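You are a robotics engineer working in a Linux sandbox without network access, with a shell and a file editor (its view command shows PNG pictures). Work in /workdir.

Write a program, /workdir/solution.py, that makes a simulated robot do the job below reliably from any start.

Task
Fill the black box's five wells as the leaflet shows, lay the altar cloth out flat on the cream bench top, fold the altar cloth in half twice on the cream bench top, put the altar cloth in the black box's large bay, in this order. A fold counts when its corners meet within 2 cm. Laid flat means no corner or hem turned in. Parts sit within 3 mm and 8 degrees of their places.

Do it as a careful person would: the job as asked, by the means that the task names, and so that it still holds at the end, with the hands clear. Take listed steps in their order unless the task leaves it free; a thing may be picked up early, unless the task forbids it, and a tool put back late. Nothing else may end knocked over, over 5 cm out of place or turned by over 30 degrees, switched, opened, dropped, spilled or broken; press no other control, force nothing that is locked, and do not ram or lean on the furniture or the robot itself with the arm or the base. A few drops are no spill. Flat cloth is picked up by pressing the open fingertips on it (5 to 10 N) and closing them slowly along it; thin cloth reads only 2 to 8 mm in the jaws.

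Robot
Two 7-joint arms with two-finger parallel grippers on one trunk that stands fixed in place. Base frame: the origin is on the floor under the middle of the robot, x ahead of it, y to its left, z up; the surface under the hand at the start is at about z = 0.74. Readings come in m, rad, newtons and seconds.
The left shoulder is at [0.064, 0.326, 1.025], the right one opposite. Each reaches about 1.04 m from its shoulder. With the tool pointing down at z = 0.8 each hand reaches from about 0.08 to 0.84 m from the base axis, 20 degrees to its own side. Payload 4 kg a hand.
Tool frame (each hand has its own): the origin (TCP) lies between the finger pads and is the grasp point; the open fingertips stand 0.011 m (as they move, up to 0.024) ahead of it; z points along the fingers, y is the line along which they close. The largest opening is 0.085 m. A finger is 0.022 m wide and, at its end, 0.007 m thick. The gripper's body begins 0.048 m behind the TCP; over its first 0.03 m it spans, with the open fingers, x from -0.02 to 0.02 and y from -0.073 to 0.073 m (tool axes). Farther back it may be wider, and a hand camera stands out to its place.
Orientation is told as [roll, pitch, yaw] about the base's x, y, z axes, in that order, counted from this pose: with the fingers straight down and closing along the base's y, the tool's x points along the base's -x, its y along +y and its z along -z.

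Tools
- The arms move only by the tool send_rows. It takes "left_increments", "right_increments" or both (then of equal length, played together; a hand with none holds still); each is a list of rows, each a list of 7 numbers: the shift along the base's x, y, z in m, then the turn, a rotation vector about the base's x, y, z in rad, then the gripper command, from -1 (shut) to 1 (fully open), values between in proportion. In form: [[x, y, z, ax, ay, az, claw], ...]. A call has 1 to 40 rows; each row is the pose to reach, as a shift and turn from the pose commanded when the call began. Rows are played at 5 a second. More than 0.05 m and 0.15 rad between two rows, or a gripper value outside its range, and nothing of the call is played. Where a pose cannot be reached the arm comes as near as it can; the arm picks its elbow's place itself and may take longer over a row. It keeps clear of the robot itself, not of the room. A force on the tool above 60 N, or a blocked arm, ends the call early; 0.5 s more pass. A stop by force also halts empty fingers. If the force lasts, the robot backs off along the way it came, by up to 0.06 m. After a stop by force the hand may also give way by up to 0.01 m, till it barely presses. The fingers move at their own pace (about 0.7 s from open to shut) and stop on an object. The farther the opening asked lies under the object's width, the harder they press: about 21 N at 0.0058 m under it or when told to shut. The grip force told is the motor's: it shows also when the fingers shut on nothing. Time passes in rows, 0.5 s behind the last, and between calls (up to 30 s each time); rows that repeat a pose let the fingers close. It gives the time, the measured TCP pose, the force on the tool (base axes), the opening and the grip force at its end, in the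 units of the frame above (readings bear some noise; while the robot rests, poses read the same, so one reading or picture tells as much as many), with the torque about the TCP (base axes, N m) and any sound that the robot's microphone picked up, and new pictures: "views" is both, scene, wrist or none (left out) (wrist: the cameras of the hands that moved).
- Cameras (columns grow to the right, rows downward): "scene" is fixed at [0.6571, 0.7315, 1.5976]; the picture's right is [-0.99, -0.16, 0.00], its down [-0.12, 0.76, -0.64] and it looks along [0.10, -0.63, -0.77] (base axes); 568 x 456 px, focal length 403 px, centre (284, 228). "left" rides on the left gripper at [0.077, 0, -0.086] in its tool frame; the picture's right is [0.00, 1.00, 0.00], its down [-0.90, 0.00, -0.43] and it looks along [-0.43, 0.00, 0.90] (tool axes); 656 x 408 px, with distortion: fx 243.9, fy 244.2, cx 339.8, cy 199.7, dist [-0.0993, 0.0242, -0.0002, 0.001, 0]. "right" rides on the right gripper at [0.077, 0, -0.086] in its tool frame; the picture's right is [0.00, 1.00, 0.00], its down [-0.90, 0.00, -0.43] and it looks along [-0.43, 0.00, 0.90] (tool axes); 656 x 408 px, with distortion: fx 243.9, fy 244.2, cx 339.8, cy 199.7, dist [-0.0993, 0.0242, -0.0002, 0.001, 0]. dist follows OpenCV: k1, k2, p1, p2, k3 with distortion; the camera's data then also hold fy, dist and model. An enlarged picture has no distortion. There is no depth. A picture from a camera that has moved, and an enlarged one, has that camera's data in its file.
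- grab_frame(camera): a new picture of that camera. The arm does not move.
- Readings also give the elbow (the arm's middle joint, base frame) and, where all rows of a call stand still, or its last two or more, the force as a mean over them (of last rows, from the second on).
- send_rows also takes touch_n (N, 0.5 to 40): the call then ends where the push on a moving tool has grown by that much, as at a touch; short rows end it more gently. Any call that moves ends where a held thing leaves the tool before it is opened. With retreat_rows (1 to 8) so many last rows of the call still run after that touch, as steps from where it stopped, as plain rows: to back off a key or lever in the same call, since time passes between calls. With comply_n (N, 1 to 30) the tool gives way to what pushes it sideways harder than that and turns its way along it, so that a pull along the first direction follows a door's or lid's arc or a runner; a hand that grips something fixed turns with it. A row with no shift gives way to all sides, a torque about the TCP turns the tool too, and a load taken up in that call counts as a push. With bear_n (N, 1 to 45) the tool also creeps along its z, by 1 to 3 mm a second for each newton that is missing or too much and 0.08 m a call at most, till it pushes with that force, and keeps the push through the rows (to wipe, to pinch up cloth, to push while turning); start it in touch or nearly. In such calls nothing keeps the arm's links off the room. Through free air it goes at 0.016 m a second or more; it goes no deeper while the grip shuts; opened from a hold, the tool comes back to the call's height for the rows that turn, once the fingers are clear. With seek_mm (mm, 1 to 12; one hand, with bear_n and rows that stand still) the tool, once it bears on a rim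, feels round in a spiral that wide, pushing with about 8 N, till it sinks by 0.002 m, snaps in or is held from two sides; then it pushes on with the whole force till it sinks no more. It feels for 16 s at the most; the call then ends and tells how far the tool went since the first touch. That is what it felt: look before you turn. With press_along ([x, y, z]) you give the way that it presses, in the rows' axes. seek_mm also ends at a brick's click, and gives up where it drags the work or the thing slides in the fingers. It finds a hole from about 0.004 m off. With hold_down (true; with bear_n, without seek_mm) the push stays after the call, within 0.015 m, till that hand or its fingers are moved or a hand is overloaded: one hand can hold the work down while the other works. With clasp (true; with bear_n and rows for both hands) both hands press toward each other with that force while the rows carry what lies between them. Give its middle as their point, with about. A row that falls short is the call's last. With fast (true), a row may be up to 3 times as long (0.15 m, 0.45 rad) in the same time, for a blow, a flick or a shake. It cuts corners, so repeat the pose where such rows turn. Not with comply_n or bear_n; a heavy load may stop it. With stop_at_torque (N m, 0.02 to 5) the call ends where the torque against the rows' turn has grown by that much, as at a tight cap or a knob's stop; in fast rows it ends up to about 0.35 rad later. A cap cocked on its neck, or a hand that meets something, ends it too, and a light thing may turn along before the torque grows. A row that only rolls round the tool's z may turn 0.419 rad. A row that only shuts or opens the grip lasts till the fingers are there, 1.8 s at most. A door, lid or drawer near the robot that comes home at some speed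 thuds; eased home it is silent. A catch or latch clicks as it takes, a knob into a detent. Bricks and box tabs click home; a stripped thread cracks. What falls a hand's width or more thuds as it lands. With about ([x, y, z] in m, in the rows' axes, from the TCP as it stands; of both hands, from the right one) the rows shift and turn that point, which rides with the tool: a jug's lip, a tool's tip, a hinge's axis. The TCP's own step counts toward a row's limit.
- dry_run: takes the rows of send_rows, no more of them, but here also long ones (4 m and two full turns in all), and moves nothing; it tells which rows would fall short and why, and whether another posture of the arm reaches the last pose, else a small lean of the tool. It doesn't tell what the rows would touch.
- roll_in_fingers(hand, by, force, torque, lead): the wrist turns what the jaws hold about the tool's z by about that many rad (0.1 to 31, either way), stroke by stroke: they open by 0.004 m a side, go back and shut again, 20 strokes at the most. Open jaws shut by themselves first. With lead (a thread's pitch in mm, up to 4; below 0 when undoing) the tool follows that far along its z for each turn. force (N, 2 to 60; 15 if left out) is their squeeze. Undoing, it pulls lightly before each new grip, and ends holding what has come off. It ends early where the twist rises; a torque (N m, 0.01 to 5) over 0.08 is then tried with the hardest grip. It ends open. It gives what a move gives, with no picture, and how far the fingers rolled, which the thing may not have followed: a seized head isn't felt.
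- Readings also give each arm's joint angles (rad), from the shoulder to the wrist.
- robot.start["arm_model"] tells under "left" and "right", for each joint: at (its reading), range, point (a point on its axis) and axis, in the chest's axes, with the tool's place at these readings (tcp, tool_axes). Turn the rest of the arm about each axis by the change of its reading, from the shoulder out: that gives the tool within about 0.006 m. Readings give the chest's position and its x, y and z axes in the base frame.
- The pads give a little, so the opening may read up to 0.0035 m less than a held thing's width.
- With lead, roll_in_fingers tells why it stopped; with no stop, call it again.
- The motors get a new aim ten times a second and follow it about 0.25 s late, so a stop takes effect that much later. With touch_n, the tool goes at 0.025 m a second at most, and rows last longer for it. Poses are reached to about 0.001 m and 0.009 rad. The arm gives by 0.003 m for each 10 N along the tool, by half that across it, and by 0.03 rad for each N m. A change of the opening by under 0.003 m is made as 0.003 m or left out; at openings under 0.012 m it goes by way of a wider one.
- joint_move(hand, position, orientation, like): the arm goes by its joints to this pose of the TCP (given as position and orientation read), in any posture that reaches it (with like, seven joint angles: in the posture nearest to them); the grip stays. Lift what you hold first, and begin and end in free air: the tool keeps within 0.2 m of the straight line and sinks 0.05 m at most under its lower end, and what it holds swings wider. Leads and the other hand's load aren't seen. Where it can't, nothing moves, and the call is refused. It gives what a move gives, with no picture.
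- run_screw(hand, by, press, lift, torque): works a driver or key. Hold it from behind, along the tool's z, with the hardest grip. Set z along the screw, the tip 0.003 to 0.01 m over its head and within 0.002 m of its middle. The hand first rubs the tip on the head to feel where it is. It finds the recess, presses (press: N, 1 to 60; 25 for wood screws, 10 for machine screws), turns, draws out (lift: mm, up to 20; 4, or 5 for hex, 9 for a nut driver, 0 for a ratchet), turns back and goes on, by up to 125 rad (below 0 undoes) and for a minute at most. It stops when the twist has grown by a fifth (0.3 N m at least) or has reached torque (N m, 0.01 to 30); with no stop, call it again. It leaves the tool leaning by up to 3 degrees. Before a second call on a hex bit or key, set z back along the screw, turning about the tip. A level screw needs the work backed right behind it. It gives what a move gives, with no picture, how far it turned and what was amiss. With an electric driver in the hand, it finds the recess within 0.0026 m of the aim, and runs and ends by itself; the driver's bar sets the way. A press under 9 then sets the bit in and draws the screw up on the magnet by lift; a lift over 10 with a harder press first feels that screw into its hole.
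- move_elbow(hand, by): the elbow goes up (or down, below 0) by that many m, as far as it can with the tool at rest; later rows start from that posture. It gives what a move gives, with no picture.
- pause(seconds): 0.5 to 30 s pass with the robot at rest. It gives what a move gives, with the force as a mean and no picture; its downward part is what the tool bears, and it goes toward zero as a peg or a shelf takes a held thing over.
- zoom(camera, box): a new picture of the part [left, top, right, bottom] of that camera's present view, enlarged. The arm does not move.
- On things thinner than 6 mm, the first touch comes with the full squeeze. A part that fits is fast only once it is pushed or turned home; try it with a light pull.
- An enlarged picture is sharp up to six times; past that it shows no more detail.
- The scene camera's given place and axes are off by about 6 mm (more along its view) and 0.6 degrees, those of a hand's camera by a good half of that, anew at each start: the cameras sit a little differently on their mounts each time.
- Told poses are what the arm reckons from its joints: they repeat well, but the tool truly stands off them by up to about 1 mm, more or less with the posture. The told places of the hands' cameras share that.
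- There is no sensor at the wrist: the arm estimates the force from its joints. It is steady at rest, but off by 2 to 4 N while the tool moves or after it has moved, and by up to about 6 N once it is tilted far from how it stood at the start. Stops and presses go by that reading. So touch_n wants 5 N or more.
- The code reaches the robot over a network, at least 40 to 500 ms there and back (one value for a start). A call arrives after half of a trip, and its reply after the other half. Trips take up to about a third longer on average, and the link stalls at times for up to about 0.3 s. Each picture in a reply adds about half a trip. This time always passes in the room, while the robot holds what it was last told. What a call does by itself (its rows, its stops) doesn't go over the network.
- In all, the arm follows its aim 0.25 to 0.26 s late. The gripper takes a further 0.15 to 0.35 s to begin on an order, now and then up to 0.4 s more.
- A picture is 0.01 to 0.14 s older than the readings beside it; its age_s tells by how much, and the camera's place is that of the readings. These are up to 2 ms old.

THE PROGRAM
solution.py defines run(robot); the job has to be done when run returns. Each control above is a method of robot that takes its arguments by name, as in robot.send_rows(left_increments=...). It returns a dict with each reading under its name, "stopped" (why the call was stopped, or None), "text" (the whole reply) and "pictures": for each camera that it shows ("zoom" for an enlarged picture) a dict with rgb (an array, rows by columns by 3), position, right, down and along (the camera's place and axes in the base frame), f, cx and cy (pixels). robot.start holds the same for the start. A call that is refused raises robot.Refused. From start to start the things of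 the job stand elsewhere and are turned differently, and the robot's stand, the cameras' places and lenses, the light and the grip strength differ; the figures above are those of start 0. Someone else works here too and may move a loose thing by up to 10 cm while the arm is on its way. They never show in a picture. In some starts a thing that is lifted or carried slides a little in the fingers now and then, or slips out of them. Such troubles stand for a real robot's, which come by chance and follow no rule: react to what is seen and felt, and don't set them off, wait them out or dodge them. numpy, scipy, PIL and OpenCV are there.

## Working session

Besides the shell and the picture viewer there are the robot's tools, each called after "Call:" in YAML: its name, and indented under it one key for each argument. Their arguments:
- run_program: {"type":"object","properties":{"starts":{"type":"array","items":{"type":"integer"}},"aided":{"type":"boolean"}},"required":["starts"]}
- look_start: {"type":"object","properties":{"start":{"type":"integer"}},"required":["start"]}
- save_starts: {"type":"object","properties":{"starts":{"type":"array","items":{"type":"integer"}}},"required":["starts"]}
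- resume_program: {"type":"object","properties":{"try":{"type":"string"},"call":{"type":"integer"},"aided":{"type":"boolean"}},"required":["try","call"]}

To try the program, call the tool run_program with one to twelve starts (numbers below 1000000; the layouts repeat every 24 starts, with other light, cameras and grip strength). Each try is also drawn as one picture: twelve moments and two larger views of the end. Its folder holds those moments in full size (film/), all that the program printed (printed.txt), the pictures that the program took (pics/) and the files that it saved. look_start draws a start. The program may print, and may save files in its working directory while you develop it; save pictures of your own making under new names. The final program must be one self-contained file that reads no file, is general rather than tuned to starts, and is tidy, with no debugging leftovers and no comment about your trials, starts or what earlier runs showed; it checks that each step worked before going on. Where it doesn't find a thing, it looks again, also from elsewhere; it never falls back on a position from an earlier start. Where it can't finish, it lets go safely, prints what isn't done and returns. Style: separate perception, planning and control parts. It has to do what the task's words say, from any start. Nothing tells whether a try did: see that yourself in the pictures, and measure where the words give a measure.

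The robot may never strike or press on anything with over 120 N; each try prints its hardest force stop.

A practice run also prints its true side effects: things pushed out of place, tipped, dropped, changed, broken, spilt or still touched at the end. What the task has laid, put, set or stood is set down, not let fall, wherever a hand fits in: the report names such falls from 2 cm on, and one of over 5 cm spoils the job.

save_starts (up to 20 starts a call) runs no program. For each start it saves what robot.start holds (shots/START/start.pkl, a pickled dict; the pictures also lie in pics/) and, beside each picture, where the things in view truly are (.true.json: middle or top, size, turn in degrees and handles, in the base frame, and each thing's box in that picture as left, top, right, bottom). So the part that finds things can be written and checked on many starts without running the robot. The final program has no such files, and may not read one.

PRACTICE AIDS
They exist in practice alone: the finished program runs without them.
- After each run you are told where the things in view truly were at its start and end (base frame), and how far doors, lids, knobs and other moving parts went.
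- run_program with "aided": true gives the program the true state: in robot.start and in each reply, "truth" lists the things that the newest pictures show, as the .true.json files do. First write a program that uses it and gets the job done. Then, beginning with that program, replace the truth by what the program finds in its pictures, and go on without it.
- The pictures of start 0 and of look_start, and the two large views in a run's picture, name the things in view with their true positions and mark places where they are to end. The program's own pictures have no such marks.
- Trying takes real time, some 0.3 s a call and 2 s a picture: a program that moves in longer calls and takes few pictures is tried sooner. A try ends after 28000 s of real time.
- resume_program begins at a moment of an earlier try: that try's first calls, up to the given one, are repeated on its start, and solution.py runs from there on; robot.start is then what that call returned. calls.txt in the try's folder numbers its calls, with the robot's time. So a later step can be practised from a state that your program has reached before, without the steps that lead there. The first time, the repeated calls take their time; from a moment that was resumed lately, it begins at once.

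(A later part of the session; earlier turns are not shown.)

Call:
run_program:
  starts: [252,253,254,255,256,257,258,259,260,261,262,263]
  aided: true

```text
start 252: the program ran to its end; ended at 363 s after 187 calls; force stops 0; side effects: none; picture: runs/123_start252/film.png
truly, at the start (base frame, m): altar kit box middle [0.708, -0.308, 0.757], turned -96.0 degrees; votive candle middle [0.548, -0.38, 0.769], turned -100.0 degrees; moon oil bottle middle [0.54, -0.161, 0.779], turned -94.0 degrees; rose salt jar middle [0.545, -0.505, 0.771], turned -97.0 degrees; jade point middle [0.548, -0.328, 0.776], turned -66.0 degrees; incense tube middle [0.619, -0.515, 0.772], turned -119.0 degrees; altar cloth middle [0.677, 0.299, 0.761], its own corners [[0.578, 0.373, 0.742], [0.596, 0.225, 0.741], [0.648, 0.178, 0.741], [0.799, 0.33, 0.741]], 33% lying open; cream bench top top [0.85, 0.0, 0.74], turned 180.0 degrees; black box's large bay top [0.711, -0.282, 0.744], turned 174.0 degrees
truly, at the end (base frame, m): altar kit box middle [0.709, -0.31, 0.757], turned -96.0 degrees; votive candle middle [0.779, -0.423, 0.781], turned -151.0 degrees; moon oil bottle middle [0.737, -0.419, 0.791], turned -94.0 degrees; rose salt jar middle [0.697, -0.415, 0.783], turned -97.0 degrees; jade point middle [0.656, -0.411, 0.788], turned -66.0 degrees; incense tube middle [0.617, -0.406, 0.784], turned -120.0 degrees; altar cloth middle [0.708, -0.283, 0.748], its own corners [[0.634, -0.353, 0.747], [0.637, -0.359, 0.747], [0.638, -0.351, 0.752], [0.633, -0.356, 0.745]], 27% lying open; cream bench top top [0.85, 0.0, 0.74], turned 180.0 degrees; black box's large bay top [0.712, -0.284, 0.744], turned 174.0 degrees
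The job is done.

start 253: the program ran to its end; ended at 369 s after 172 calls; force stops 0; side effects: none; picture: runs/123_start253/film.png
truly, at the start (base frame, m): altar kit box middle [0.752, -0.389, 0.757], turned -93.0 degrees; votive candle middle [0.594, -0.416, 0.769], turned -94.0 degrees; moon oil bottle middle [0.585, -0.331, 0.779], turned -83.0 degrees; rose salt jar middle [0.548, -0.54, 0.771], turned -105.0 degrees; jade point middle [0.651, -0.203, 0.776], turned -63.0 degrees; incense tube middle [0.542, -0.44, 0.772], turned -104.0 degrees; altar cloth middle [0.677, 0.299, 0.761], its own corners [[0.578, 0.373, 0.742], [0.596, 0.225, 0.741], [0.648, 0.178, 0.741], [0.799, 0.33, 0.741]], 33% lying open; cream bench top top [0.85, 0.0, 0.74], turned 180.0 degrees; black box's large bay top [0.753, -0.363, 0.744], turned 177.0 degrees
truly, at the end (base frame, m): altar kit box middle [0.752, -0.388, 0.757], turned -93.0 degrees; votive candle middle [0.829, -0.497, 0.781], turned -113.0 degrees; moon oil bottle middle [0.786, -0.494, 0.791], turned -83.0 degrees; rose salt jar middle [0.746, -0.492, 0.783], turned -104.0 degrees; jade point middle [0.704, -0.491, 0.788], turned -63.0 degrees; incense tube middle [0.665, -0.489, 0.784], turned -104.0 degrees; altar cloth middle [0.748, -0.361, 0.747], its own corners [[0.68, -0.438, 0.747], [0.682, -0.44, 0.747], [0.681, -0.431, 0.753], [0.681, -0.442, 0.745]], 26% lying open; cream bench top top [0.85, 0.0, 0.74], turned 180.0 degrees; black box's large bay top [0.753, -0.362, 0.744], turned 177.0 degrees
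The job is done.

start 254: the program ran to its end; ended at 623 s after 258 calls; force stops 0; side effects: none; picture: runs/123_start254/film.png
truly, at the start (base frame, m): altar kit box middle [0.767, -0.223, 0.757], turned -98.0 degrees; votive candle middle [0.586, -0.327, 0.769], turned -82.0 degrees; moon oil bottle middle [0.586, -0.146, 0.779], turned -82.0 degrees; rose salt jar middle [0.693, -0.415, 0.771], turned -111.0 degrees; jade point middle [0.599, -0.27, 0.776], turned -71.0 degrees; incense tube middle [0.718, -0.508, 0.772], turned -74.0 degrees; altar cloth middle [0.727, 0.349, 0.761], its own corners [[0.628, 0.423, 0.742], [0.646, 0.275, 0.741], [0.698, 0.228, 0.741], [0.849, 0.38, 0.741]], 33% lying open; cream bench top top [0.9, 0.05, 0.74], turned 180.0 degrees; black box's large bay top [0.771, -0.197, 0.744], turned 172.0 degrees
truly, at the end (base frame, m): altar kit box middle [0.766, -0.225, 0.757], turned -97.0 degrees; votive candle middle [0.833, -0.339, 0.781], turned -102.0 degrees; moon oil bottle middle [0.791, -0.335, 0.791], turned -82.0 degrees; rose salt jar middle [0.751, -0.329, 0.783], turned -111.0 degrees; jade point middle [0.71, -0.324, 0.788], turned -68.0 degrees; incense tube middle [0.671, -0.319, 0.784], turned -73.0 degrees; altar cloth middle [0.687, 0.241, 0.754], its own corners [[0.614, 0.123, 0.75], [0.639, 0.257, 0.749], [0.685, 0.398, 0.741], [0.741, 0.135, 0.741]], 32% lying open; cream bench top top [0.9, 0.05, 0.74], turned 180.0 degrees; black box's large bay top [0.77, -0.199, 0.744], turned 173.0 degrees

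start 255: the program ran to its end; ended at 348 s after 187 calls; force stops 0; side effects: none; picture: runs/123_start255/film.png
truly, at the start (base frame, m): altar kit box middle [0.723, -0.379, 0.757], turned -105.0 degrees; votive candle middle [0.525, -0.353, 0.769], turned -93.0 degrees; moon oil bottle middle [0.534, -0.161, 0.779], turned -62.0 degrees; rose salt jar middle [0.541, -0.54, 0.771], turned -121.0 degrees; jade point middle [0.611, -0.184, 0.776], turned -31.0 degrees; incense tube middle [0.553, -0.416, 0.772], turned -95.0 degrees; altar cloth middle [0.677, 0.299, 0.761], its own corners [[0.578, 0.373, 0.742], [0.596, 0.225, 0.741], [0.648, 0.178, 0.741], [0.799, 0.33, 0.741]], 33% lying open; cream bench top top [0.85, 0.0, 0.74], turned 180.0 degrees; black box's large bay top [0.729, -0.353, 0.744], turned 165.0 degrees
truly, at the end (base frame, m): altar kit box middle [0.724, -0.378, 0.757], turned -105.0 degrees; votive candle middle [0.776, -0.499, 0.781], turned -92.0 degrees; moon oil bottle middle [0.735, -0.489, 0.791], turned -62.0 degrees; rose salt jar middle [0.695, -0.478, 0.783], turned -121.0 degrees; jade point middle [0.656, -0.468, 0.788], turned -15.0 degrees; incense tube middle [0.618, -0.458, 0.784], turned -94.0 degrees; altar cloth middle [0.725, -0.349, 0.748], its own corners [[0.644, -0.412, 0.746], [0.646, -0.415, 0.747], [0.646, -0.408, 0.752], [0.645, -0.415, 0.745]], 26% lying open; cream bench top top [0.85, 0.0, 0.74], turned 180.0 degrees; black box's large bay top [0.73, -0.352, 0.744], turned 165.0 degrees
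The job is done.

start 256: the program ran to its end; ended at 380 s after 179 calls; force stops 0; side effects: none; picture: runs/123_start256/film.png
truly, at the start (base frame, m): altar kit box middle [0.387, -0.71, 0.757], turned -116.0 degrees; votive candle middle [0.175, -0.656, 0.769], turned -153.0 degrees; moon oil bottle middle [0.322, -0.527, 0.779], turned -107.0 degrees; rose salt jar middle [0.191, -0.828, 0.771], turned -146.0 degrees; jade point middle [0.23, -0.593, 0.776], turned -116.0 degrees; incense tube middle [0.154, -0.755, 0.772], turned -102.0 degrees; altar cloth middle [0.761, -0.267, 0.761], its own corners [[0.743, -0.145, 0.742], [0.652, -0.262, 0.741], [0.655, -0.333, 0.741], [0.869, -0.331, 0.741]], 33% lying open; cream bench top top [0.672, -0.601, 0.74], turned 135.0 degrees; black box's large bay top [0.399, -0.687, 0.744], turned 154.0 degrees
truly, at the end (base frame, m): altar kit box middle [0.388, -0.708, 0.757], turned -116.0 degrees; votive candle middle [0.414, -0.838, 0.781], turned -152.0 degrees; moon oil bottle middle [0.376, -0.819, 0.791], turned 118.0 degrees; rose salt jar middle [0.34, -0.801, 0.783], turned -146.0 degrees; jade point middle [0.303, -0.783, 0.788], turned -146.0 degrees; incense tube middle [0.268, -0.765, 0.784], turned -102.0 degrees; altar cloth middle [0.4, -0.68, 0.748], its own corners [[0.301, -0.71, 0.747], [0.302, -0.718, 0.746], [0.304, -0.71, 0.753], [0.301, -0.71, 0.745]], 27% lying open; cream bench top top [0.672, -0.601, 0.74], turned 135.0 degrees; black box's large bay top [0.4, -0.685, 0.744], turned 154.0 degrees
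The job is done.

start 257: the program ran to its end; ended at 371 s after 188 calls; force stops 0; side effects: none; picture: runs/123_start257/film.png
truly, at the start (base frame, m): altar kit box middle [0.752, -0.328, 0.757], turned -90.0 degrees; votive candle middle [0.605, -0.308, 0.769], turned -76.0 degrees; moon oil bottle middle [0.596, -0.243, 0.779], turned -86.0 degrees; rose salt jar middle [0.722, -0.507, 0.771], turned -51.0 degrees; jade point middle [0.658, -0.159, 0.776], turned -95.0 degrees; incense tube middle [0.607, -0.438, 0.772], turned -78.0 degrees; altar cloth middle [0.727, 0.349, 0.761], its own corners [[0.628, 0.423, 0.742], [0.646, 0.276, 0.741], [0.698, 0.228, 0.741], [0.849, 0.38, 0.741]], 33% lying open; cream bench top top [0.9, 0.05, 0.74], turned -180.0 degrees; black box's large bay top [0.752, -0.302, 0.744], turned 180.0 degrees
truly, at the end (base frame, m): altar kit box middle [0.751, -0.326, 0.757], turned -90.0 degrees; votive candle middle [0.832, -0.431, 0.781], turned -105.0 degrees; moon oil bottle middle [0.79, -0.43, 0.791], turned -86.0 degrees; rose salt jar middle [0.749, -0.431, 0.783], turned -51.0 degrees; jade point middle [0.707, -0.43, 0.788], turned 180.0 degrees; incense tube middle [0.669, -0.43, 0.784], turned -78.0 degrees; altar cloth middle [0.747, -0.299, 0.748], its own corners [[0.682, -0.377, 0.747], [0.682, -0.38, 0.748], [0.682, -0.374, 0.753], [0.681, -0.381, 0.745]], 26% lying open; cream bench top top [0.9, 0.05, 0.74], turned -180.0 degrees; black box's large bay top [0.751, -0.3, 0.744], turned 180.0 degrees
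The job is done.

start 258: the program ran to its end; ended at 389 s after 202 calls; force stops 0; side effects: none; picture: runs/123_start258/film.png
truly, at the start (base frame, m): altar kit box middle [0.697, -0.356, 0.757], turned -89.0 degrees; votive candle middle [0.549, -0.37, 0.769], turned -88.0 degrees; moon oil bottle middle [0.559, -0.249, 0.779], turned -94.0 degrees; rose salt jar middle [0.642, -0.544, 0.771], turned -111.0 degrees; jade point middle [0.553, -0.32, 0.776], turned -73.0 degrees; incense tube middle [0.53, -0.446, 0.772], turned -58.0 degrees; altar cloth middle [0.677, 0.299, 0.761], its own corners [[0.578, 0.373, 0.742], [0.596, 0.225, 0.741], [0.648, 0.178, 0.741], [0.799, 0.33, 0.741]], 33% lying open; cream bench top top [0.85, 0.0, 0.74], turned 180.0 degrees; black box's large bay top [0.697, -0.33, 0.744], turned -179.0 degrees
truly, at the end (base frame, m): altar kit box middle [0.697, -0.358, 0.757], turned -89.0 degrees; votive candle middle [0.78, -0.463, 0.781], turned -123.0 degrees; moon oil bottle middle [0.738, -0.462, 0.791], turned -78.0 degrees; rose salt jar middle [0.697, -0.463, 0.783], turned -111.0 degrees; jade point middle [0.656, -0.464, 0.788], turned -119.0 degrees; incense tube middle [0.616, -0.465, 0.784], turned -58.0 degrees; altar cloth middle [0.688, -0.332, 0.748], its own corners [[0.623, -0.413, 0.747], [0.626, -0.413, 0.748], [0.623, -0.406, 0.753], [0.621, -0.416, 0.745]], 27% lying open; cream bench top top [0.85, 0.0, 0.74], turned 180.0 degrees; black box's large bay top [0.697, -0.332, 0.744], turned -179.0 degrees
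The job is done.

start 259: the program ran to its end; ended at 336 s after 178 calls; force stops 0; side effects: none; picture: runs/123_start259/film.png
truly, at the start (base frame, m): altar kit box middle [0.701, -0.386, 0.757], turned -84.0 degrees; votive candle middle [0.54, -0.383, 0.769], turned -107.0 degrees; moon oil bottle middle [0.603, -0.153, 0.779], turned -57.0 degrees; rose salt jar middle [0.532, -0.523, 0.771], turned -93.0 degrees; jade point middle [0.549, -0.309, 0.776], turned -73.0 degrees; incense tube middle [0.522, -0.435, 0.772], turned -96.0 degrees; altar cloth middle [0.677, 0.299, 0.761], its own corners [[0.578, 0.373, 0.742], [0.596, 0.226, 0.741], [0.648, 0.178, 0.741], [0.799, 0.33, 0.741]], 33% lying open; cream bench top top [0.85, 0.0, 0.74], turned -180.0 degrees; black box's large bay top [0.698, -0.36, 0.744], turned -174.0 degrees
truly, at the end (base frame, m): altar kit box middle [0.701, -0.384, 0.757], turned -84.0 degrees; votive candle middle [0.792, -0.48, 0.781], turned -178.0 degrees; moon oil bottle middle [0.75, -0.485, 0.791], turned -57.0 degrees; rose salt jar middle [0.709, -0.488, 0.783], turned -93.0 degrees; jade point middle [0.668, -0.493, 0.788], turned -115.0 degrees; incense tube middle [0.63, -0.497, 0.784], turned -96.0 degrees; altar cloth middle [0.692, -0.358, 0.748], its own corners [[0.638, -0.446, 0.747], [0.637, -0.445, 0.748], [0.635, -0.437, 0.753], [0.638, -0.449, 0.745]], 26% lying open; cream bench top top [0.85, 0.0, 0.74], turned -180.0 degrees; black box's large bay top [0.698, -0.358, 0.744], turned -174.0 degrees
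The job is done.

start 260: the program ran to its end; ended at 369 s after 180 calls; force stops 0; side effects: none; picture: runs/123_start260/film.png
truly, at the start (base frame, m): altar kit box middle [0.765, -0.293, 0.757], turned -91.0 degrees; votive candle middle [0.615, -0.321, 0.769], turned -114.0 degrees; moon oil bottle middle [0.582, -0.135, 0.779], turned -119.0 degrees; rose salt jar middle [0.604, -0.476, 0.771], turned -101.0 degrees; jade point middle [0.593, -0.264, 0.776], turned -79.0 degrees; incense tube middle [0.589, -0.385, 0.772], turned -108.0 degrees; altar cloth middle [0.727, 0.349, 0.761], its own corners [[0.628, 0.423, 0.742], [0.646, 0.275, 0.741], [0.698, 0.228, 0.741], [0.849, 0.38, 0.741]], 33% lying open; cream bench top top [0.9, 0.05, 0.74], turned 180.0 degrees; black box's large bay top [0.765, -0.267, 0.744], turned 179.0 degrees
truly, at the end (base frame, m): altar kit box middle [0.764, -0.287, 0.757], turned -92.0 degrees; votive candle middle [0.842, -0.394, 0.781], turned -154.0 degrees; moon oil bottle middle [0.8, -0.393, 0.791], turned -120.0 degrees; rose salt jar middle [0.759, -0.392, 0.783], turned -102.0 degrees; jade point middle [0.718, -0.391, 0.788], turned -61.0 degrees; incense tube middle [0.679, -0.39, 0.784], turned -107.0 degrees; altar cloth middle [0.764, -0.257, 0.748], its own corners [[0.695, -0.331, 0.746], [0.697, -0.335, 0.747], [0.696, -0.331, 0.754], [0.696, -0.335, 0.745]], 26% lying open; cream bench top top [0.9, 0.05, 0.74], turned 180.0 degrees; black box's large bay top [0.765, -0.261, 0.744], turned 178.0 degrees
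The job is done.

start 261: the program ran to its end; ended at 104 s after 45 calls; force stops 0; side effects: none; picture: runs/123_start261/film.png
truly, at the start (base frame, m): altar kit box middle [0.765, -0.281, 0.757], turned -92.0 degrees; votive candle middle [0.607, -0.344, 0.769], turned -88.0 degrees; moon oil bottle middle [0.574, -0.158, 0.779], turned -84.0 degrees; rose salt jar middle [0.713, -0.532, 0.771], turned -72.0 degrees; jade point middle [0.582, -0.259, 0.776], turned -80.0 degrees; incense tube middle [0.616, -0.422, 0.772], turned -89.0 degrees; altar cloth middle [0.727, 0.349, 0.761], its own corners [[0.628, 0.423, 0.742], [0.646, 0.276, 0.741], [0.698, 0.228, 0.741], [0.849, 0.38, 0.741]], 33% lying open; cream bench top top [0.9, 0.05, 0.74], turned -180.0 degrees; black box's large bay top [0.766, -0.255, 0.744], turned 178.0 degrees
truly, at the end (base frame, m): altar kit box middle [0.765, -0.28, 0.757], turned -92.0 degrees; votive candle middle [0.842, -0.388, 0.781], turned -88.0 degrees; moon oil bottle middle [0.574, -0.158, 0.779], turned -84.0 degrees; rose salt jar middle [0.713, -0.532, 0.771], turned -72.0 degrees; jade point middle [0.582, -0.259, 0.776], turned -80.0 degrees; incense tube middle [0.616, -0.422, 0.772], turned -89.0 degrees; altar cloth middle [0.727, 0.349, 0.761], its own corners [[0.628, 0.423, 0.742], [0.646, 0.276, 0.741], [0.698, 0.228, 0.741], [0.849, 0.38, 0.741]], 33% lying open; cream bench top top [0.9, 0.05, 0.74], turned -180.0 degrees; black box's large bay top [0.766, -0.254, 0.744], turned 178.0 degrees
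Stopped: the moon oil bottle was not found
Not done: seat the moon oil bottle; seat the rose salt jar; seat the jade point; seat the incense tube; lay the cloth flat; fold it once; fold it again; put it in the bay

start 262: the program ran to its end; ended at 384 s after 206 calls; force stops 0; side effects: none; picture: runs/123_start262/film.png
truly, at the start (base frame, m): altar kit box middle [0.749, -0.249, 0.757], turned -92.0 degrees; votive candle middle [0.585, -0.2, 0.769], turned -75.0 degrees; moon oil bottle middle [0.6, -0.142, 0.779], turned -109.0 degrees; rose salt jar middle [0.595, -0.387, 0.771], turned -60.0 degrees; jade point middle [0.632, -0.057, 0.776], turned -61.0 degrees; incense tube middle [0.599, -0.322, 0.772], turned -101.0 degrees; altar cloth middle [0.727, 0.449, 0.761], its own corners [[0.628, 0.523, 0.742], [0.646, 0.375, 0.741], [0.698, 0.328, 0.741], [0.849, 0.48, 0.741]], 33% lying open; cream bench top top [0.9, 0.15, 0.74], turned 180.0 degrees; black box's large bay top [0.75, -0.223, 0.744], turned 178.0 degrees
truly, at the end (base frame, m): altar kit box middle [0.75, -0.25, 0.757], turned -92.0 degrees; votive candle middle [0.828, -0.357, 0.781], turned -84.0 degrees; moon oil bottle middle [0.786, -0.356, 0.791], turned -108.0 degrees; rose salt jar middle [0.744, -0.354, 0.783], turned -60.0 degrees; jade point middle [0.704, -0.354, 0.788], turned -62.0 degrees; incense tube middle [0.664, -0.353, 0.784], turned -101.0 degrees; altar cloth middle [0.751, -0.221, 0.748], its own corners [[0.682, -0.294, 0.747], [0.682, -0.301, 0.747], [0.682, -0.293, 0.753], [0.681, -0.297, 0.745]], 27% lying open; cream bench top top [0.9, 0.15, 0.74], turned 180.0 degrees; black box's large bay top [0.75, -0.224, 0.744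], turned 178.0 degrees
The job is done.

start 263: the program ran to its end; ended at 447 s after 218 calls; force stops 0; side effects: none; picture: runs/123_start263/film.png
truly, at the start (base frame, m): altar kit box middle [0.749, -0.297, 0.757], turned -95.0 degrees; votive candle middle [0.575, -0.327, 0.769], turned -93.0 degrees; moon oil bottle middle [0.652, -0.113, 0.779], turned -79.0 degrees; rose salt jar middle [0.708, -0.51, 0.771], turned -103.0 degrees; jade point middle [0.595, -0.278, 0.776], turned -70.0 degrees; incense tube middle [0.572, -0.376, 0.772], turned -98.0 degrees; altar cloth middle [0.727, 0.349, 0.761], its own corners [[0.628, 0.423, 0.742], [0.646, 0.275, 0.741], [0.698, 0.228, 0.741], [0.849, 0.38, 0.741]], 33% lying open; cream bench top top [0.9, 0.05, 0.74], turned 180.0 degrees; black box's large bay top [0.751, -0.271, 0.744], turned 175.0 degrees
truly, at the end (base frame, m): altar kit box middle [0.744, -0.303, 0.757], turned -95.0 degrees; votive candle middle [0.815, -0.414, 0.781], turned 167.0 degrees; moon oil bottle middle [0.773, -0.411, 0.791], turned -80.0 degrees; rose salt jar middle [0.731, -0.407, 0.783], turned -103.0 degrees; jade point middle [0.691, -0.403, 0.788], turned -66.0 degrees; incense tube middle [0.652, -0.4, 0.784], turned -99.0 degrees; altar cloth middle [0.748, -0.273, 0.749], its own corners [[0.67, -0.336, 0.746], [0.671, -0.347, 0.745], [0.671, -0.342, 0.752], [0.676, -0.341, 0.745]], 26% lying open; cream bench top top [0.9, 0.05, 0.74], turned 180.0 degrees; black box's large bay top [0.746, -0.277, 0.744], turned 175.0 degrees
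The job is done.
```

```bash
cd /workdir; wc -l src/*; cat runs/123_start261/log.txt | tail -60
```

```text
    88 src/a_head.py
    68 src/b_reach.py
   130 src/c_control.py
   126 src/d_view.py
   253 src/e2_cloth.py
   359 src/e_kit.py
   572 src/f2_plan_cloth.py
   132 src/f_plan_kit.py
    40 src/g_eyes.py
   306 src/h_wells.py
   394 src/i_cloth.py
    47 src/j_run.py
    37 src/z_dev.py
  2552 total
[ 27.1] calib 3 [0.0019, -0.002, -0.0051, -0.0033, -0.0028, -0.0047] 0.0002
[ 27.1] noted {'ince': ([0.616, -0.423], np.True_, 0.0003), 'voti': ([0.607, -0.344], np.True_, 0.0004), 'jade': ([0.579, -0.257], np.True_, 0.0016), 'rose': ([0.713, -0.531], np.True_, 0.0004)}
[ 32.0] inspect votive candle [0.6074, -0.3437, 0.74] True -> ([0.6076, -0.3433, 0.74], [0.0, 0.0, 1.0], 6e-05) TRUE [0.607, -0.344, 0.769] tilt 0 yaw -88.0 z [0.74, 0.798]
[ 36.7] take [0.0008, 0.0003, -0.0003] room 0.0193
[ 38.7] grip 0.032
[ 48.6] insert 0 0.0003 [-1.1, 0.6, 2.0] TRUE [0.842, -0.388, 0.781] tilt 0 yaw -88.0 z [0.752, 0.81]
[ 51.2] SEATED votive candle [0.8417, -0.3889, 0.752] TRUE [0.842, -0.388, 0.781] tilt 0 yaw -88.0 z [0.752, 0.81]
[ 54.2] noted {'ince': ([0.616, -0.423], np.True_, 0.0003), 'jade': ([0.579, -0.257], np.True_, 0.0016), 'rose': ([0.714, -0.531], np.True_, 0.0003)}
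[ 57.9] noted {'ince': ([0.616, -0.423], np.True_, 0.0003), 'jade': ([0.579, -0.257], np.True_, 0.0016), 'rose': ([0.714, -0.531], np.True_, 0.0003)}
[ 62.4] noted {'ince': ([0.615, -0.421], np.True_, 0.0004), 'jade': ([0.58, -0.257], np.True_, 0.0007), 'rose': ([0.713, -0.531], np.True_, 0.0002), 'moon': ([0.573, -0.161], np.True_, 0.0019)}
[ 67.1] inspect moon oil bottle [0.573, -0.1606, 0.74] True -> None TRUE [0.574, -0.158, 0.779] tilt 0 yaw -84.0 z [0.74, 0.818]
[ 71.5] noted {'ince': ([0.615, -0.421], np.True_, 0.0004), 'jade': ([0.581, -0.26], np.True_, 0.0015), 'rose': ([0.76, 0.437], np.False_, 0.002)}
[ 77.3] noted {'ince': ([0.615, -0.421], np.True_, 0.0004), 'jade': ([0.581, -0.26], np.True_, 0.0015), 'rose': ([0.713, -0.531], np.True_, 0.0003)}
[ 81.1] noted {'ince': ([0.615, -0.421], np.True_, 0.0004), 'jade': ([0.581, -0.26], np.True_, 0.0015), 'rose': ([0.714, -0.529], np.True_, 0.001)}
[ 86.5] noted {'ince': ([0.615, -0.421], np.True_, 0.0004), 'jade': ([0.581, -0.26], np.True_, 0.0015), 'rose': ([0.726, -0.396], np.False_, 0.0018), 'moon': ([0.572, -0.16], np.True_, 0.0017)}
[ 91.9] inspect moon oil bottle [0.5722, -0.16, 0.74] True -> None TRUE [0.574, -0.158, 0.779] tilt 0 yaw -84.0 z [0.74, 0.818]
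[ 96.2] noted {'ince': ([0.615, -0.421], np.True_, 0.0004), 'jade': ([0.582, -0.259], np.True_, 0.0017), 'rose': ([0.726, -0.396], np.False_, 0.0018)}
[104.0] end open 0.33 top 0.812 (628 423 2) (646 276 1) (698 228 1) (849 380 1) 148 207 225 71 228 214
[104.0] cpu 14.2007 real 141.0777
```

```bash
cd /workdir; cat runs/123_start254/log.txt | cut -c1-220 | tail -120
```

```text
[109.6] take [-0.0001, 0.0001, -0.0003] room 0.1011
[110.8] grip 0.0252
[119.5] insert 0 -0.0003 [0.8, 1.5, 1.7] TRUE [0.671, -0.319, 0.785] tilt 0 yaw -73.0 z [0.752, 0.817]
[121.9] SEATED incense tube [0.6742, -0.3192, 0.752] TRUE [0.671, -0.319, 0.784] tilt 0 yaw -73.0 z [0.752, 0.817]
[123.9] check ['incense tube', 'votive candle', 'rose salt jar', 'jade point', 'moon oil bottle']
[131.3] edge Frame(origin=([ 5.39013407e-01, -4.48995858e-04,  0.00000000e+00]), yaw=(-0.0008329955207765969)) Frame(origin=([0.54111939, 0.00513609, 0.        ]), yaw=(0.0094913146404025))
[131.3] slack 0.0
[136.1] survey open 0.33 top 0.812 (628 423 2) (646 275 1) (698 228 1) (849 380 1) 149 207 225 70 229 214
[136.1] flat? False 0.33 dep 0.103 (808 403 m0.6) (648 276 m1.0) (702 228 m1.0) (852 306 m0.7) (848 379 m0.7)
[136.1] wipe {'left': ([0.72, 0.249], [0.704, 0.066])}
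[147.5] wiped open 0.69 top 0.786 (635 440 1) (566 275 1) (701 38 1) (898 274 1) 179 407 311 273 332 307
[152.2] survey open 0.69 top 0.786 (636 440 1) (566 275 1) (699 41 1) (899 274 1) 179 404 311 269 333 307
[152.2] flat? False 0.66 dep 0.113 (636 436 m1.0) (569 274 m0.9) (702 43 m1.0) (898 276 m0.9)
[152.2] wipe {'left': ([0.597, 0.281], [0.584, 0.015]), 'right': ([0.706, 0.07], [0.864, 0.018])}
[163.3] wiped open 1.0 top 0.746 (553 303 1) (572 -12 1) (891 4 1) (866 312 1) 316 451 313 319 438 309
[167.5] survey open 0.99 top 0.749 (553 301 1) (576 -12 1) (887 2 1) (866 312 1) 314 448 313 311 435 311
[167.5] flat? True 0.97 dep 0.006 (863 311 m0.8) (556 297 m1.0) (579 -12 m0.6) (887 4 m0.9)
[167.5] wipe {'left': ([0.843, 0.29], [0.862, 0.299]), 'right': ([0.597, 0.01], [0.584, 0.015])}
[178.0] wiped open 1.0 top 0.746 (571 313 1) (561 -3 1) (879 2 1) (888 318 6) 316 438 317 318 458 316
[182.1] survey open 0.99 top 0.749 (564 307 1) (559 -5 1) (870 -3 1) (878 310 1) 312 436 314 311 448 313
[182.1] flat? True 0.96 dep 0.004 (876 310 m0.9) (566 305 m1.0) (562 -5 m0.8) (870 0 m0.8)
[182.1] carry first_fold None [[0.028, 0.2972], [0.0165, -0.0136], [0.3317, -0.009], [0.3392, 0.3048]]
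[182.1] wipe {'left': ([0.621, 0.283], [0.566, 0.243]), 'right': ([0.613, 0.012], [0.569, -0.033])}
[191.9] wiped open 0.98 top 0.744 (519 265 -14) (521 -46 -13) (829 -35 1) (828 276 1) 311 432 310 309 445 311
[195.1] survey open 0.97 top 0.745 (520 264 -19) (523 -48 -16) (827 -36 1) (825 275 1) 312 430 306 305 443 311
[195.1] fit [0.6685, 0.1135, 0.0055, -0.0421] [0.001, 0.0017, 0.0023]
[195.1] carry first_fold ['left', 'right'] [[-0.0289, 0.2562], [-0.0272, -0.0568], [0.2858, -0.0419], [0.284, 0.2711]]
[206.4] flap [('left', 0.002, ([2.5, 5.4, 6. ])), ('right', 0.002, ([ 2.6, -0.9,  3.8]))]
[206.4]  open 0.97 top 0.762 (509 256 14) (514 -46 22) (825 -39 1) (822 275 1) 302 432 314 312 445 314
[210.3] lifted True open 0.55 top 0.892 (570 265 151) (579 -47 152) (743 -47 1) (748 263 1) 312 387 233 223 384 310
[210.3] [([-2.4, -2.3,  0.1]), ([ 0.8,  2. , -0.4])]
[210.3] fit [0.6651, 0.108, -0.0032, 0.0] [0.0005, 0.001, 0.0021]
[210.3] lower layer [[0.0037, -0.0048], [0.0027, -0.0048], [0.0028, -0.0053], [0.0038, -0.0053]] plan [[0.5813, 0.2651], [0.586, -0.0479], [0.7424, -0.0389], [0.7377, 0.274]]
[213.6] laid True open 0.49 top 0.786 (705 267 41) (714 -45 46) (743 -47 1) (751 265 1) 312 319 61 54 315 312
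[213.6] [([-2.1, -1.7,  1.7]), ([0.7, 1.4, 0.3])]
[227.2] left open 0.51 top 0.76 (752 267 4) (752 -45 10) (743 -47 1) (751 265 1) 312 314 4 13 310 312
[231.2] survey open 0.51 top 0.76 (752 267 4) (752 -45 10) (743 -47 1) (751 265 1) 312 314 4 13 310 312
[231.2] beyond [0.0102, 0.0091]
[231.2] neat? [0.3183, 0.1523, 0.315, 0.1557] 0.004 gaps [0.0, 0.0, 0.0, 0.0] [[0.5949, 0.2651], [0.6032, -0.053], [0.7554, -0.0468], [0.7506, 0.2682]]
[231.2] lines 0
[231.2] carry second_fold None [[0.0563, 0.2595], [0.0616, -0.0588], [0.2138, -0.054], [0.212, 0.261]]
[231.2] wipe {'left': ([0.676, 0.108], [0.67, 0.106])}
[244.4] wiped open 0.5 top 0.76 (832 32 4) (516 44 2) (519 51 -10) (830 33 1) 316 314 4 14 314 312
[248.9] survey open 0.5 top 0.759 (829 30 3) (515 44 2) (519 51 -11) (828 31 1) 314 311 2 15 313 310
[248.9] fit [0.6704, 0.1151, -0.034, 0.0] [0.0015, 0.0028, 0.0035]
[248.9] carry second_fold ['left'] [[0.2913, 0.1812], [-0.0268, 0.1903], [-0.029, 0.038], [0.2858, 0.0256]]
[253.7] fit [0.6704, 0.1111, 0.031, 0.0] [0.0004, 0.0011, 0.0018]
[253.7] fit [0.6734, 0.1105, 0.0182, 0.0] [0.0005, 0.0013, 0.0034]
[253.7] aligned [[-0.002, 0.0025], [-0.004, 0.0025]] known [[0.0025, 0.0008], [-0.0024, 0.0008]]
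[263.5] flap [('left', 0.0027, ([3.1, 3.1, 7.9]))]
[263.5]  open 0.5 top 0.762 (829 30 4) (516 41 14) (512 52 4) (827 31 1) 313 318 4 15 311 316
[267.1] lifted True open 0.32 top 0.888 (746 31 3) (602 41 143) (590 49 142) (745 32 1) 201 210 2 14 202 210
[267.1] [([0.1, 1.8, 0.5])]
[267.1] fit [0.6694, 0.1168, -0.0188, 0.0] [0.0004, 0.0011, 0.0026]
[267.1] lower layer [[0.0033, -0.0009], [0.0062, -0.001], [0.0063, 0.0019], [0.0034, 0.002]] plan [[0.7417, 0.0365], [0.7457, 0.1921], [0.5866, 0.1952], [0.5843, 0.0412]]
[270.2] laid True open 0.26 top 0.787 (746 31 4) (747 38 29) (735 44 35) (745 32 1) 26 35 3 15 29 37
[270.2] [([-2.7,  0.1, -1.1])]
[279.3] left open 0.26 top 0.775 (746 31 3) (757 34 1) (749 43 10) (745 32 1) 12 14 2 15 12 15
[282.6] survey open 0.26 top 0.775 (746 31 3) (757 34 1) (749 43 10) (745 32 1) 12 14 2 15 12 15
[282.6] beyond [0.0182]
[282.6] neat? [0.1559, 0.1337, 0.1611, 0.1638] 0.0124 gaps [0.0095, 0.0085] [[0.7631, 0.0337], [0.7448, 0.1884], [0.6114, 0.1983], [0.5994, 0.0376]]
[299.6] eased [0.0031]
[307.2] hang open 0.14 top 1.196 (720 -1 143) (709 -28 424) (701 -36 443) (741 -39 168) 283 303 50 22 258 278
[312.2] laid open 0.47 top 0.765 (742 163 3) (711 395 1) (698 381 25) (760 128 1) 234 223 39 31 271 262
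[314.5] released open 0.47 top 0.763 (742 163 3) (722 395 1) (708 391 13) (760 128 1) 233 231 39 19 270 268
[314.5] AGAIN after 2
[319.2] survey open 0.47 top 0.763 (742 163 3) (722 395 1) (708 391 13) (760 128 1) 233 231 39 19 270 268
[319.2] flat? False 0.46 dep 0.010 (719 395 m0.9) (577 365 m1.0) (653 55 m1.0)
[335.8] eased [0.0027]
[344.5] hang open 0.14 top 1.187 (707 -35 280) (747 -80 111) (726 -74 150) (654 -68 335) 179 137 83 45 243 199
[349.7] laid open 0.29 top 0.786 (627 331 1) (752 120 1) (752 119 4) (651 288 1) 245 246 49 3 196 197
[352.0] released open 0.3 top 0.785 (624 329 1) (752 120 1) (752 119 4) (650 287 1) 245 246 49 3 196 197
[355.8] survey open 0.3 top 0.785 (624 329 1) (752 120 1) (752 119 4) (650 287 1) 245 246 49 3 196 197
[355.8] flat? False 0.30 dep 0.035 (625 329 m0.9) (787 95 m0.9)
[373.4] eased [0.0061]
[381.3] hang open 0.11 top 1.199 (725 -96 195) (721 -66 402) (706 -67 438) (697 -62 186) 209 245 45 39 217 252
[386.3] laid open 0.27 top 0.78 (729 208 1) (698 354 0) (699 360 4) (687 143 1) 149 155 77 7 211 217
[388.4] released open 0.29 top 0.779 (729 208 1) (698 352 1) (697 361 4) (687 143 1) 147 156 77 10 209 218
[392.9] survey open 0.29 top 0.779 (729 208 1) (698 352 1) (697 361 4) (687 143 1) 147 156 77 10 209 218
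[392.9] flat? False 0.28 dep 0.044 (707 410 m0.8)
[406.5] eased [0.0041]
[411.3] hang open 0.13 top 1.211 (709 -80 204) (706 -81 417) (701 -72 445) (687 -56 193) 213 241 34 30 226 253
[416.6] laid open 0.26 top 0.789 (689 157 11) (694 342 2) (698 347 10) (686 144 1) 185 190 17 10 198 204
[419.6] released open 0.27 top 0.783 (688 157 11) (697 344 1) (698 348 6) (686 144 1) 187 191 17 6 200 204
[424.3] survey open 0.27 top 0.783 (688 157 11) (697 344 1) (698 348 6) (686 144 1) 187 191 17 6 200 204
[424.3] flat? False 0.26 dep 0.049 (696 401 m0.7)
[438.7] eased [0.0044]
[443.4] hang open 0.14 top 1.226 (677 -68 216) (698 -83 432) (701 -71 447) (664 -99 215) 218 232 34 19 220 237
[448.7] laid open 0.3 top 0.791 (656 179 4) (684 342 1) (697 350 12) (650 151 1) 165 176 29 19 194 205
[450.9] released open 0.32 top 0.785 (656 179 4) (686 345 2) (701 353 5) (650 151 1) 169 180 29 17 197 208
[455.4] survey open 0.32 top 0.785 (656 179 4) (686 345 2) (701 353 5) (650 151 1) 169 180 29 17 197 208
[455.4] flat? False 0.31 dep 0.044 (707 406 m0.5) (664 80 m0.6)
[469.5] eased [0.0041]
[474.2] hang open 0.13 top 1.224 (669 -101 207) (702 -89 435) (701 -75 450) (691 -135 218) 231 246 42 21 222 240
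[479.4] laid open 0.31 top 0.795 (652 154 4) (685 335 2) (697 344 13) (681 124 1) 184 195 42 19 211 221
[481.6] released open 0.35 top 0.779 (652 154 5) (691 338 1) (701 348 4) (681 124 1) 188 200 42 14 214 225
[485.6] survey open 0.35 top 0.779 (652 154 5) (691 338 1) (701 348 4) (681 124 1) 188 200 42 14 214 225
[485.6] flat? False 0.33 dep 0.095 (699 70 m0.5)
[499.3] eased [0.0027]
[504.1] hang open 0.16 top 1.198 (699 461 262) (700 522 170) (696 470 211) (712 446 411) 110 52 150 66 253 202
[509.5] laid open 0.38 top 0.776 (705 124 7) (667 296 21) (689 251 3) (713 31 1) 177 128 94 53 270 221
[512.5] released open 0.4 top 0.778 (706 124 8) (667 295 22) (689 251 3) (724 36 1) 176 128 90 53 266 218
[517.1] survey open 0.4 top 0.778 (706 124 8) (667 295 22) (689 251 3) (724 36 1) 176 128 90 53 266 218
[517.1] flat? False 0.39 dep 0.066 (781 264 m0.2)
[533.0] eased [0.0024]
[538.1] hang open 0.18 top 1.201 (675 -91 192) (656 -52 389) (772 -42 303) (734 -102 167) 202 155 65 145 241 153
[543.1] laid open 0.32 top 0.787 (695 142 1) (663 322 9) (729 333 1) (741 160 1) 183 194 49 67 180 173
[545.3] released open 0.33 top 0.79 (695 142 1) (660 321 11) (729 334 1) (741 160 1) 183 195 49 71 181 174
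[549.9] survey open 0.33 top 0.79 (695 142 1) (660 321 11) (729 334 1) (741 160 1) 183 195 49 71 181 174
[549.9] flat? False 0.32 dep 0.032 (680 409 m0.6) (640 127 m0.8)
[564.9] eased [0.0027]
[573.1] hang open 0.12 top 1.2 (701 -79 426) (713 -48 229) (696 -100 156) (681 -59 278) 200 271 151 91 60 130
[578.3] laid open 0.31 top 0.781 (685 337 1) (728 187 7) (702 83 1) (647 224 1) 156 255 119 107 89 151
[580.4] released open 0.32 top 0.783 (694 331 1) (728 187 7) (702 83 1) (647 224 1) 148 248 117 107 89 151
[584.9] survey open 0.32 top 0.783 (694 331 1) (728 187 7) (702 83 1) (647 224 1) 148 248 117 107 89 151
[584.9] flat? False 0.30 dep 0.067 (670 68 m0.8)
[602.7] eased [0.0037]
[611.4] hang open 0.11 top 1.203 (666 -105 152) (650 -81 342) (717 -31 429) (726 -101 195) 192 291 74 121 167 244
[616.7] laid open 0.3 top 0.787 (614 123 9) (639 257 10) (696 396 6) (741 134 1) 136 285 128 150 160 266
[618.9] released open 0.32 top 0.785 (614 123 10) (639 257 9) (685 398 1) (741 135 1) 136 284 128 149 159 269
```

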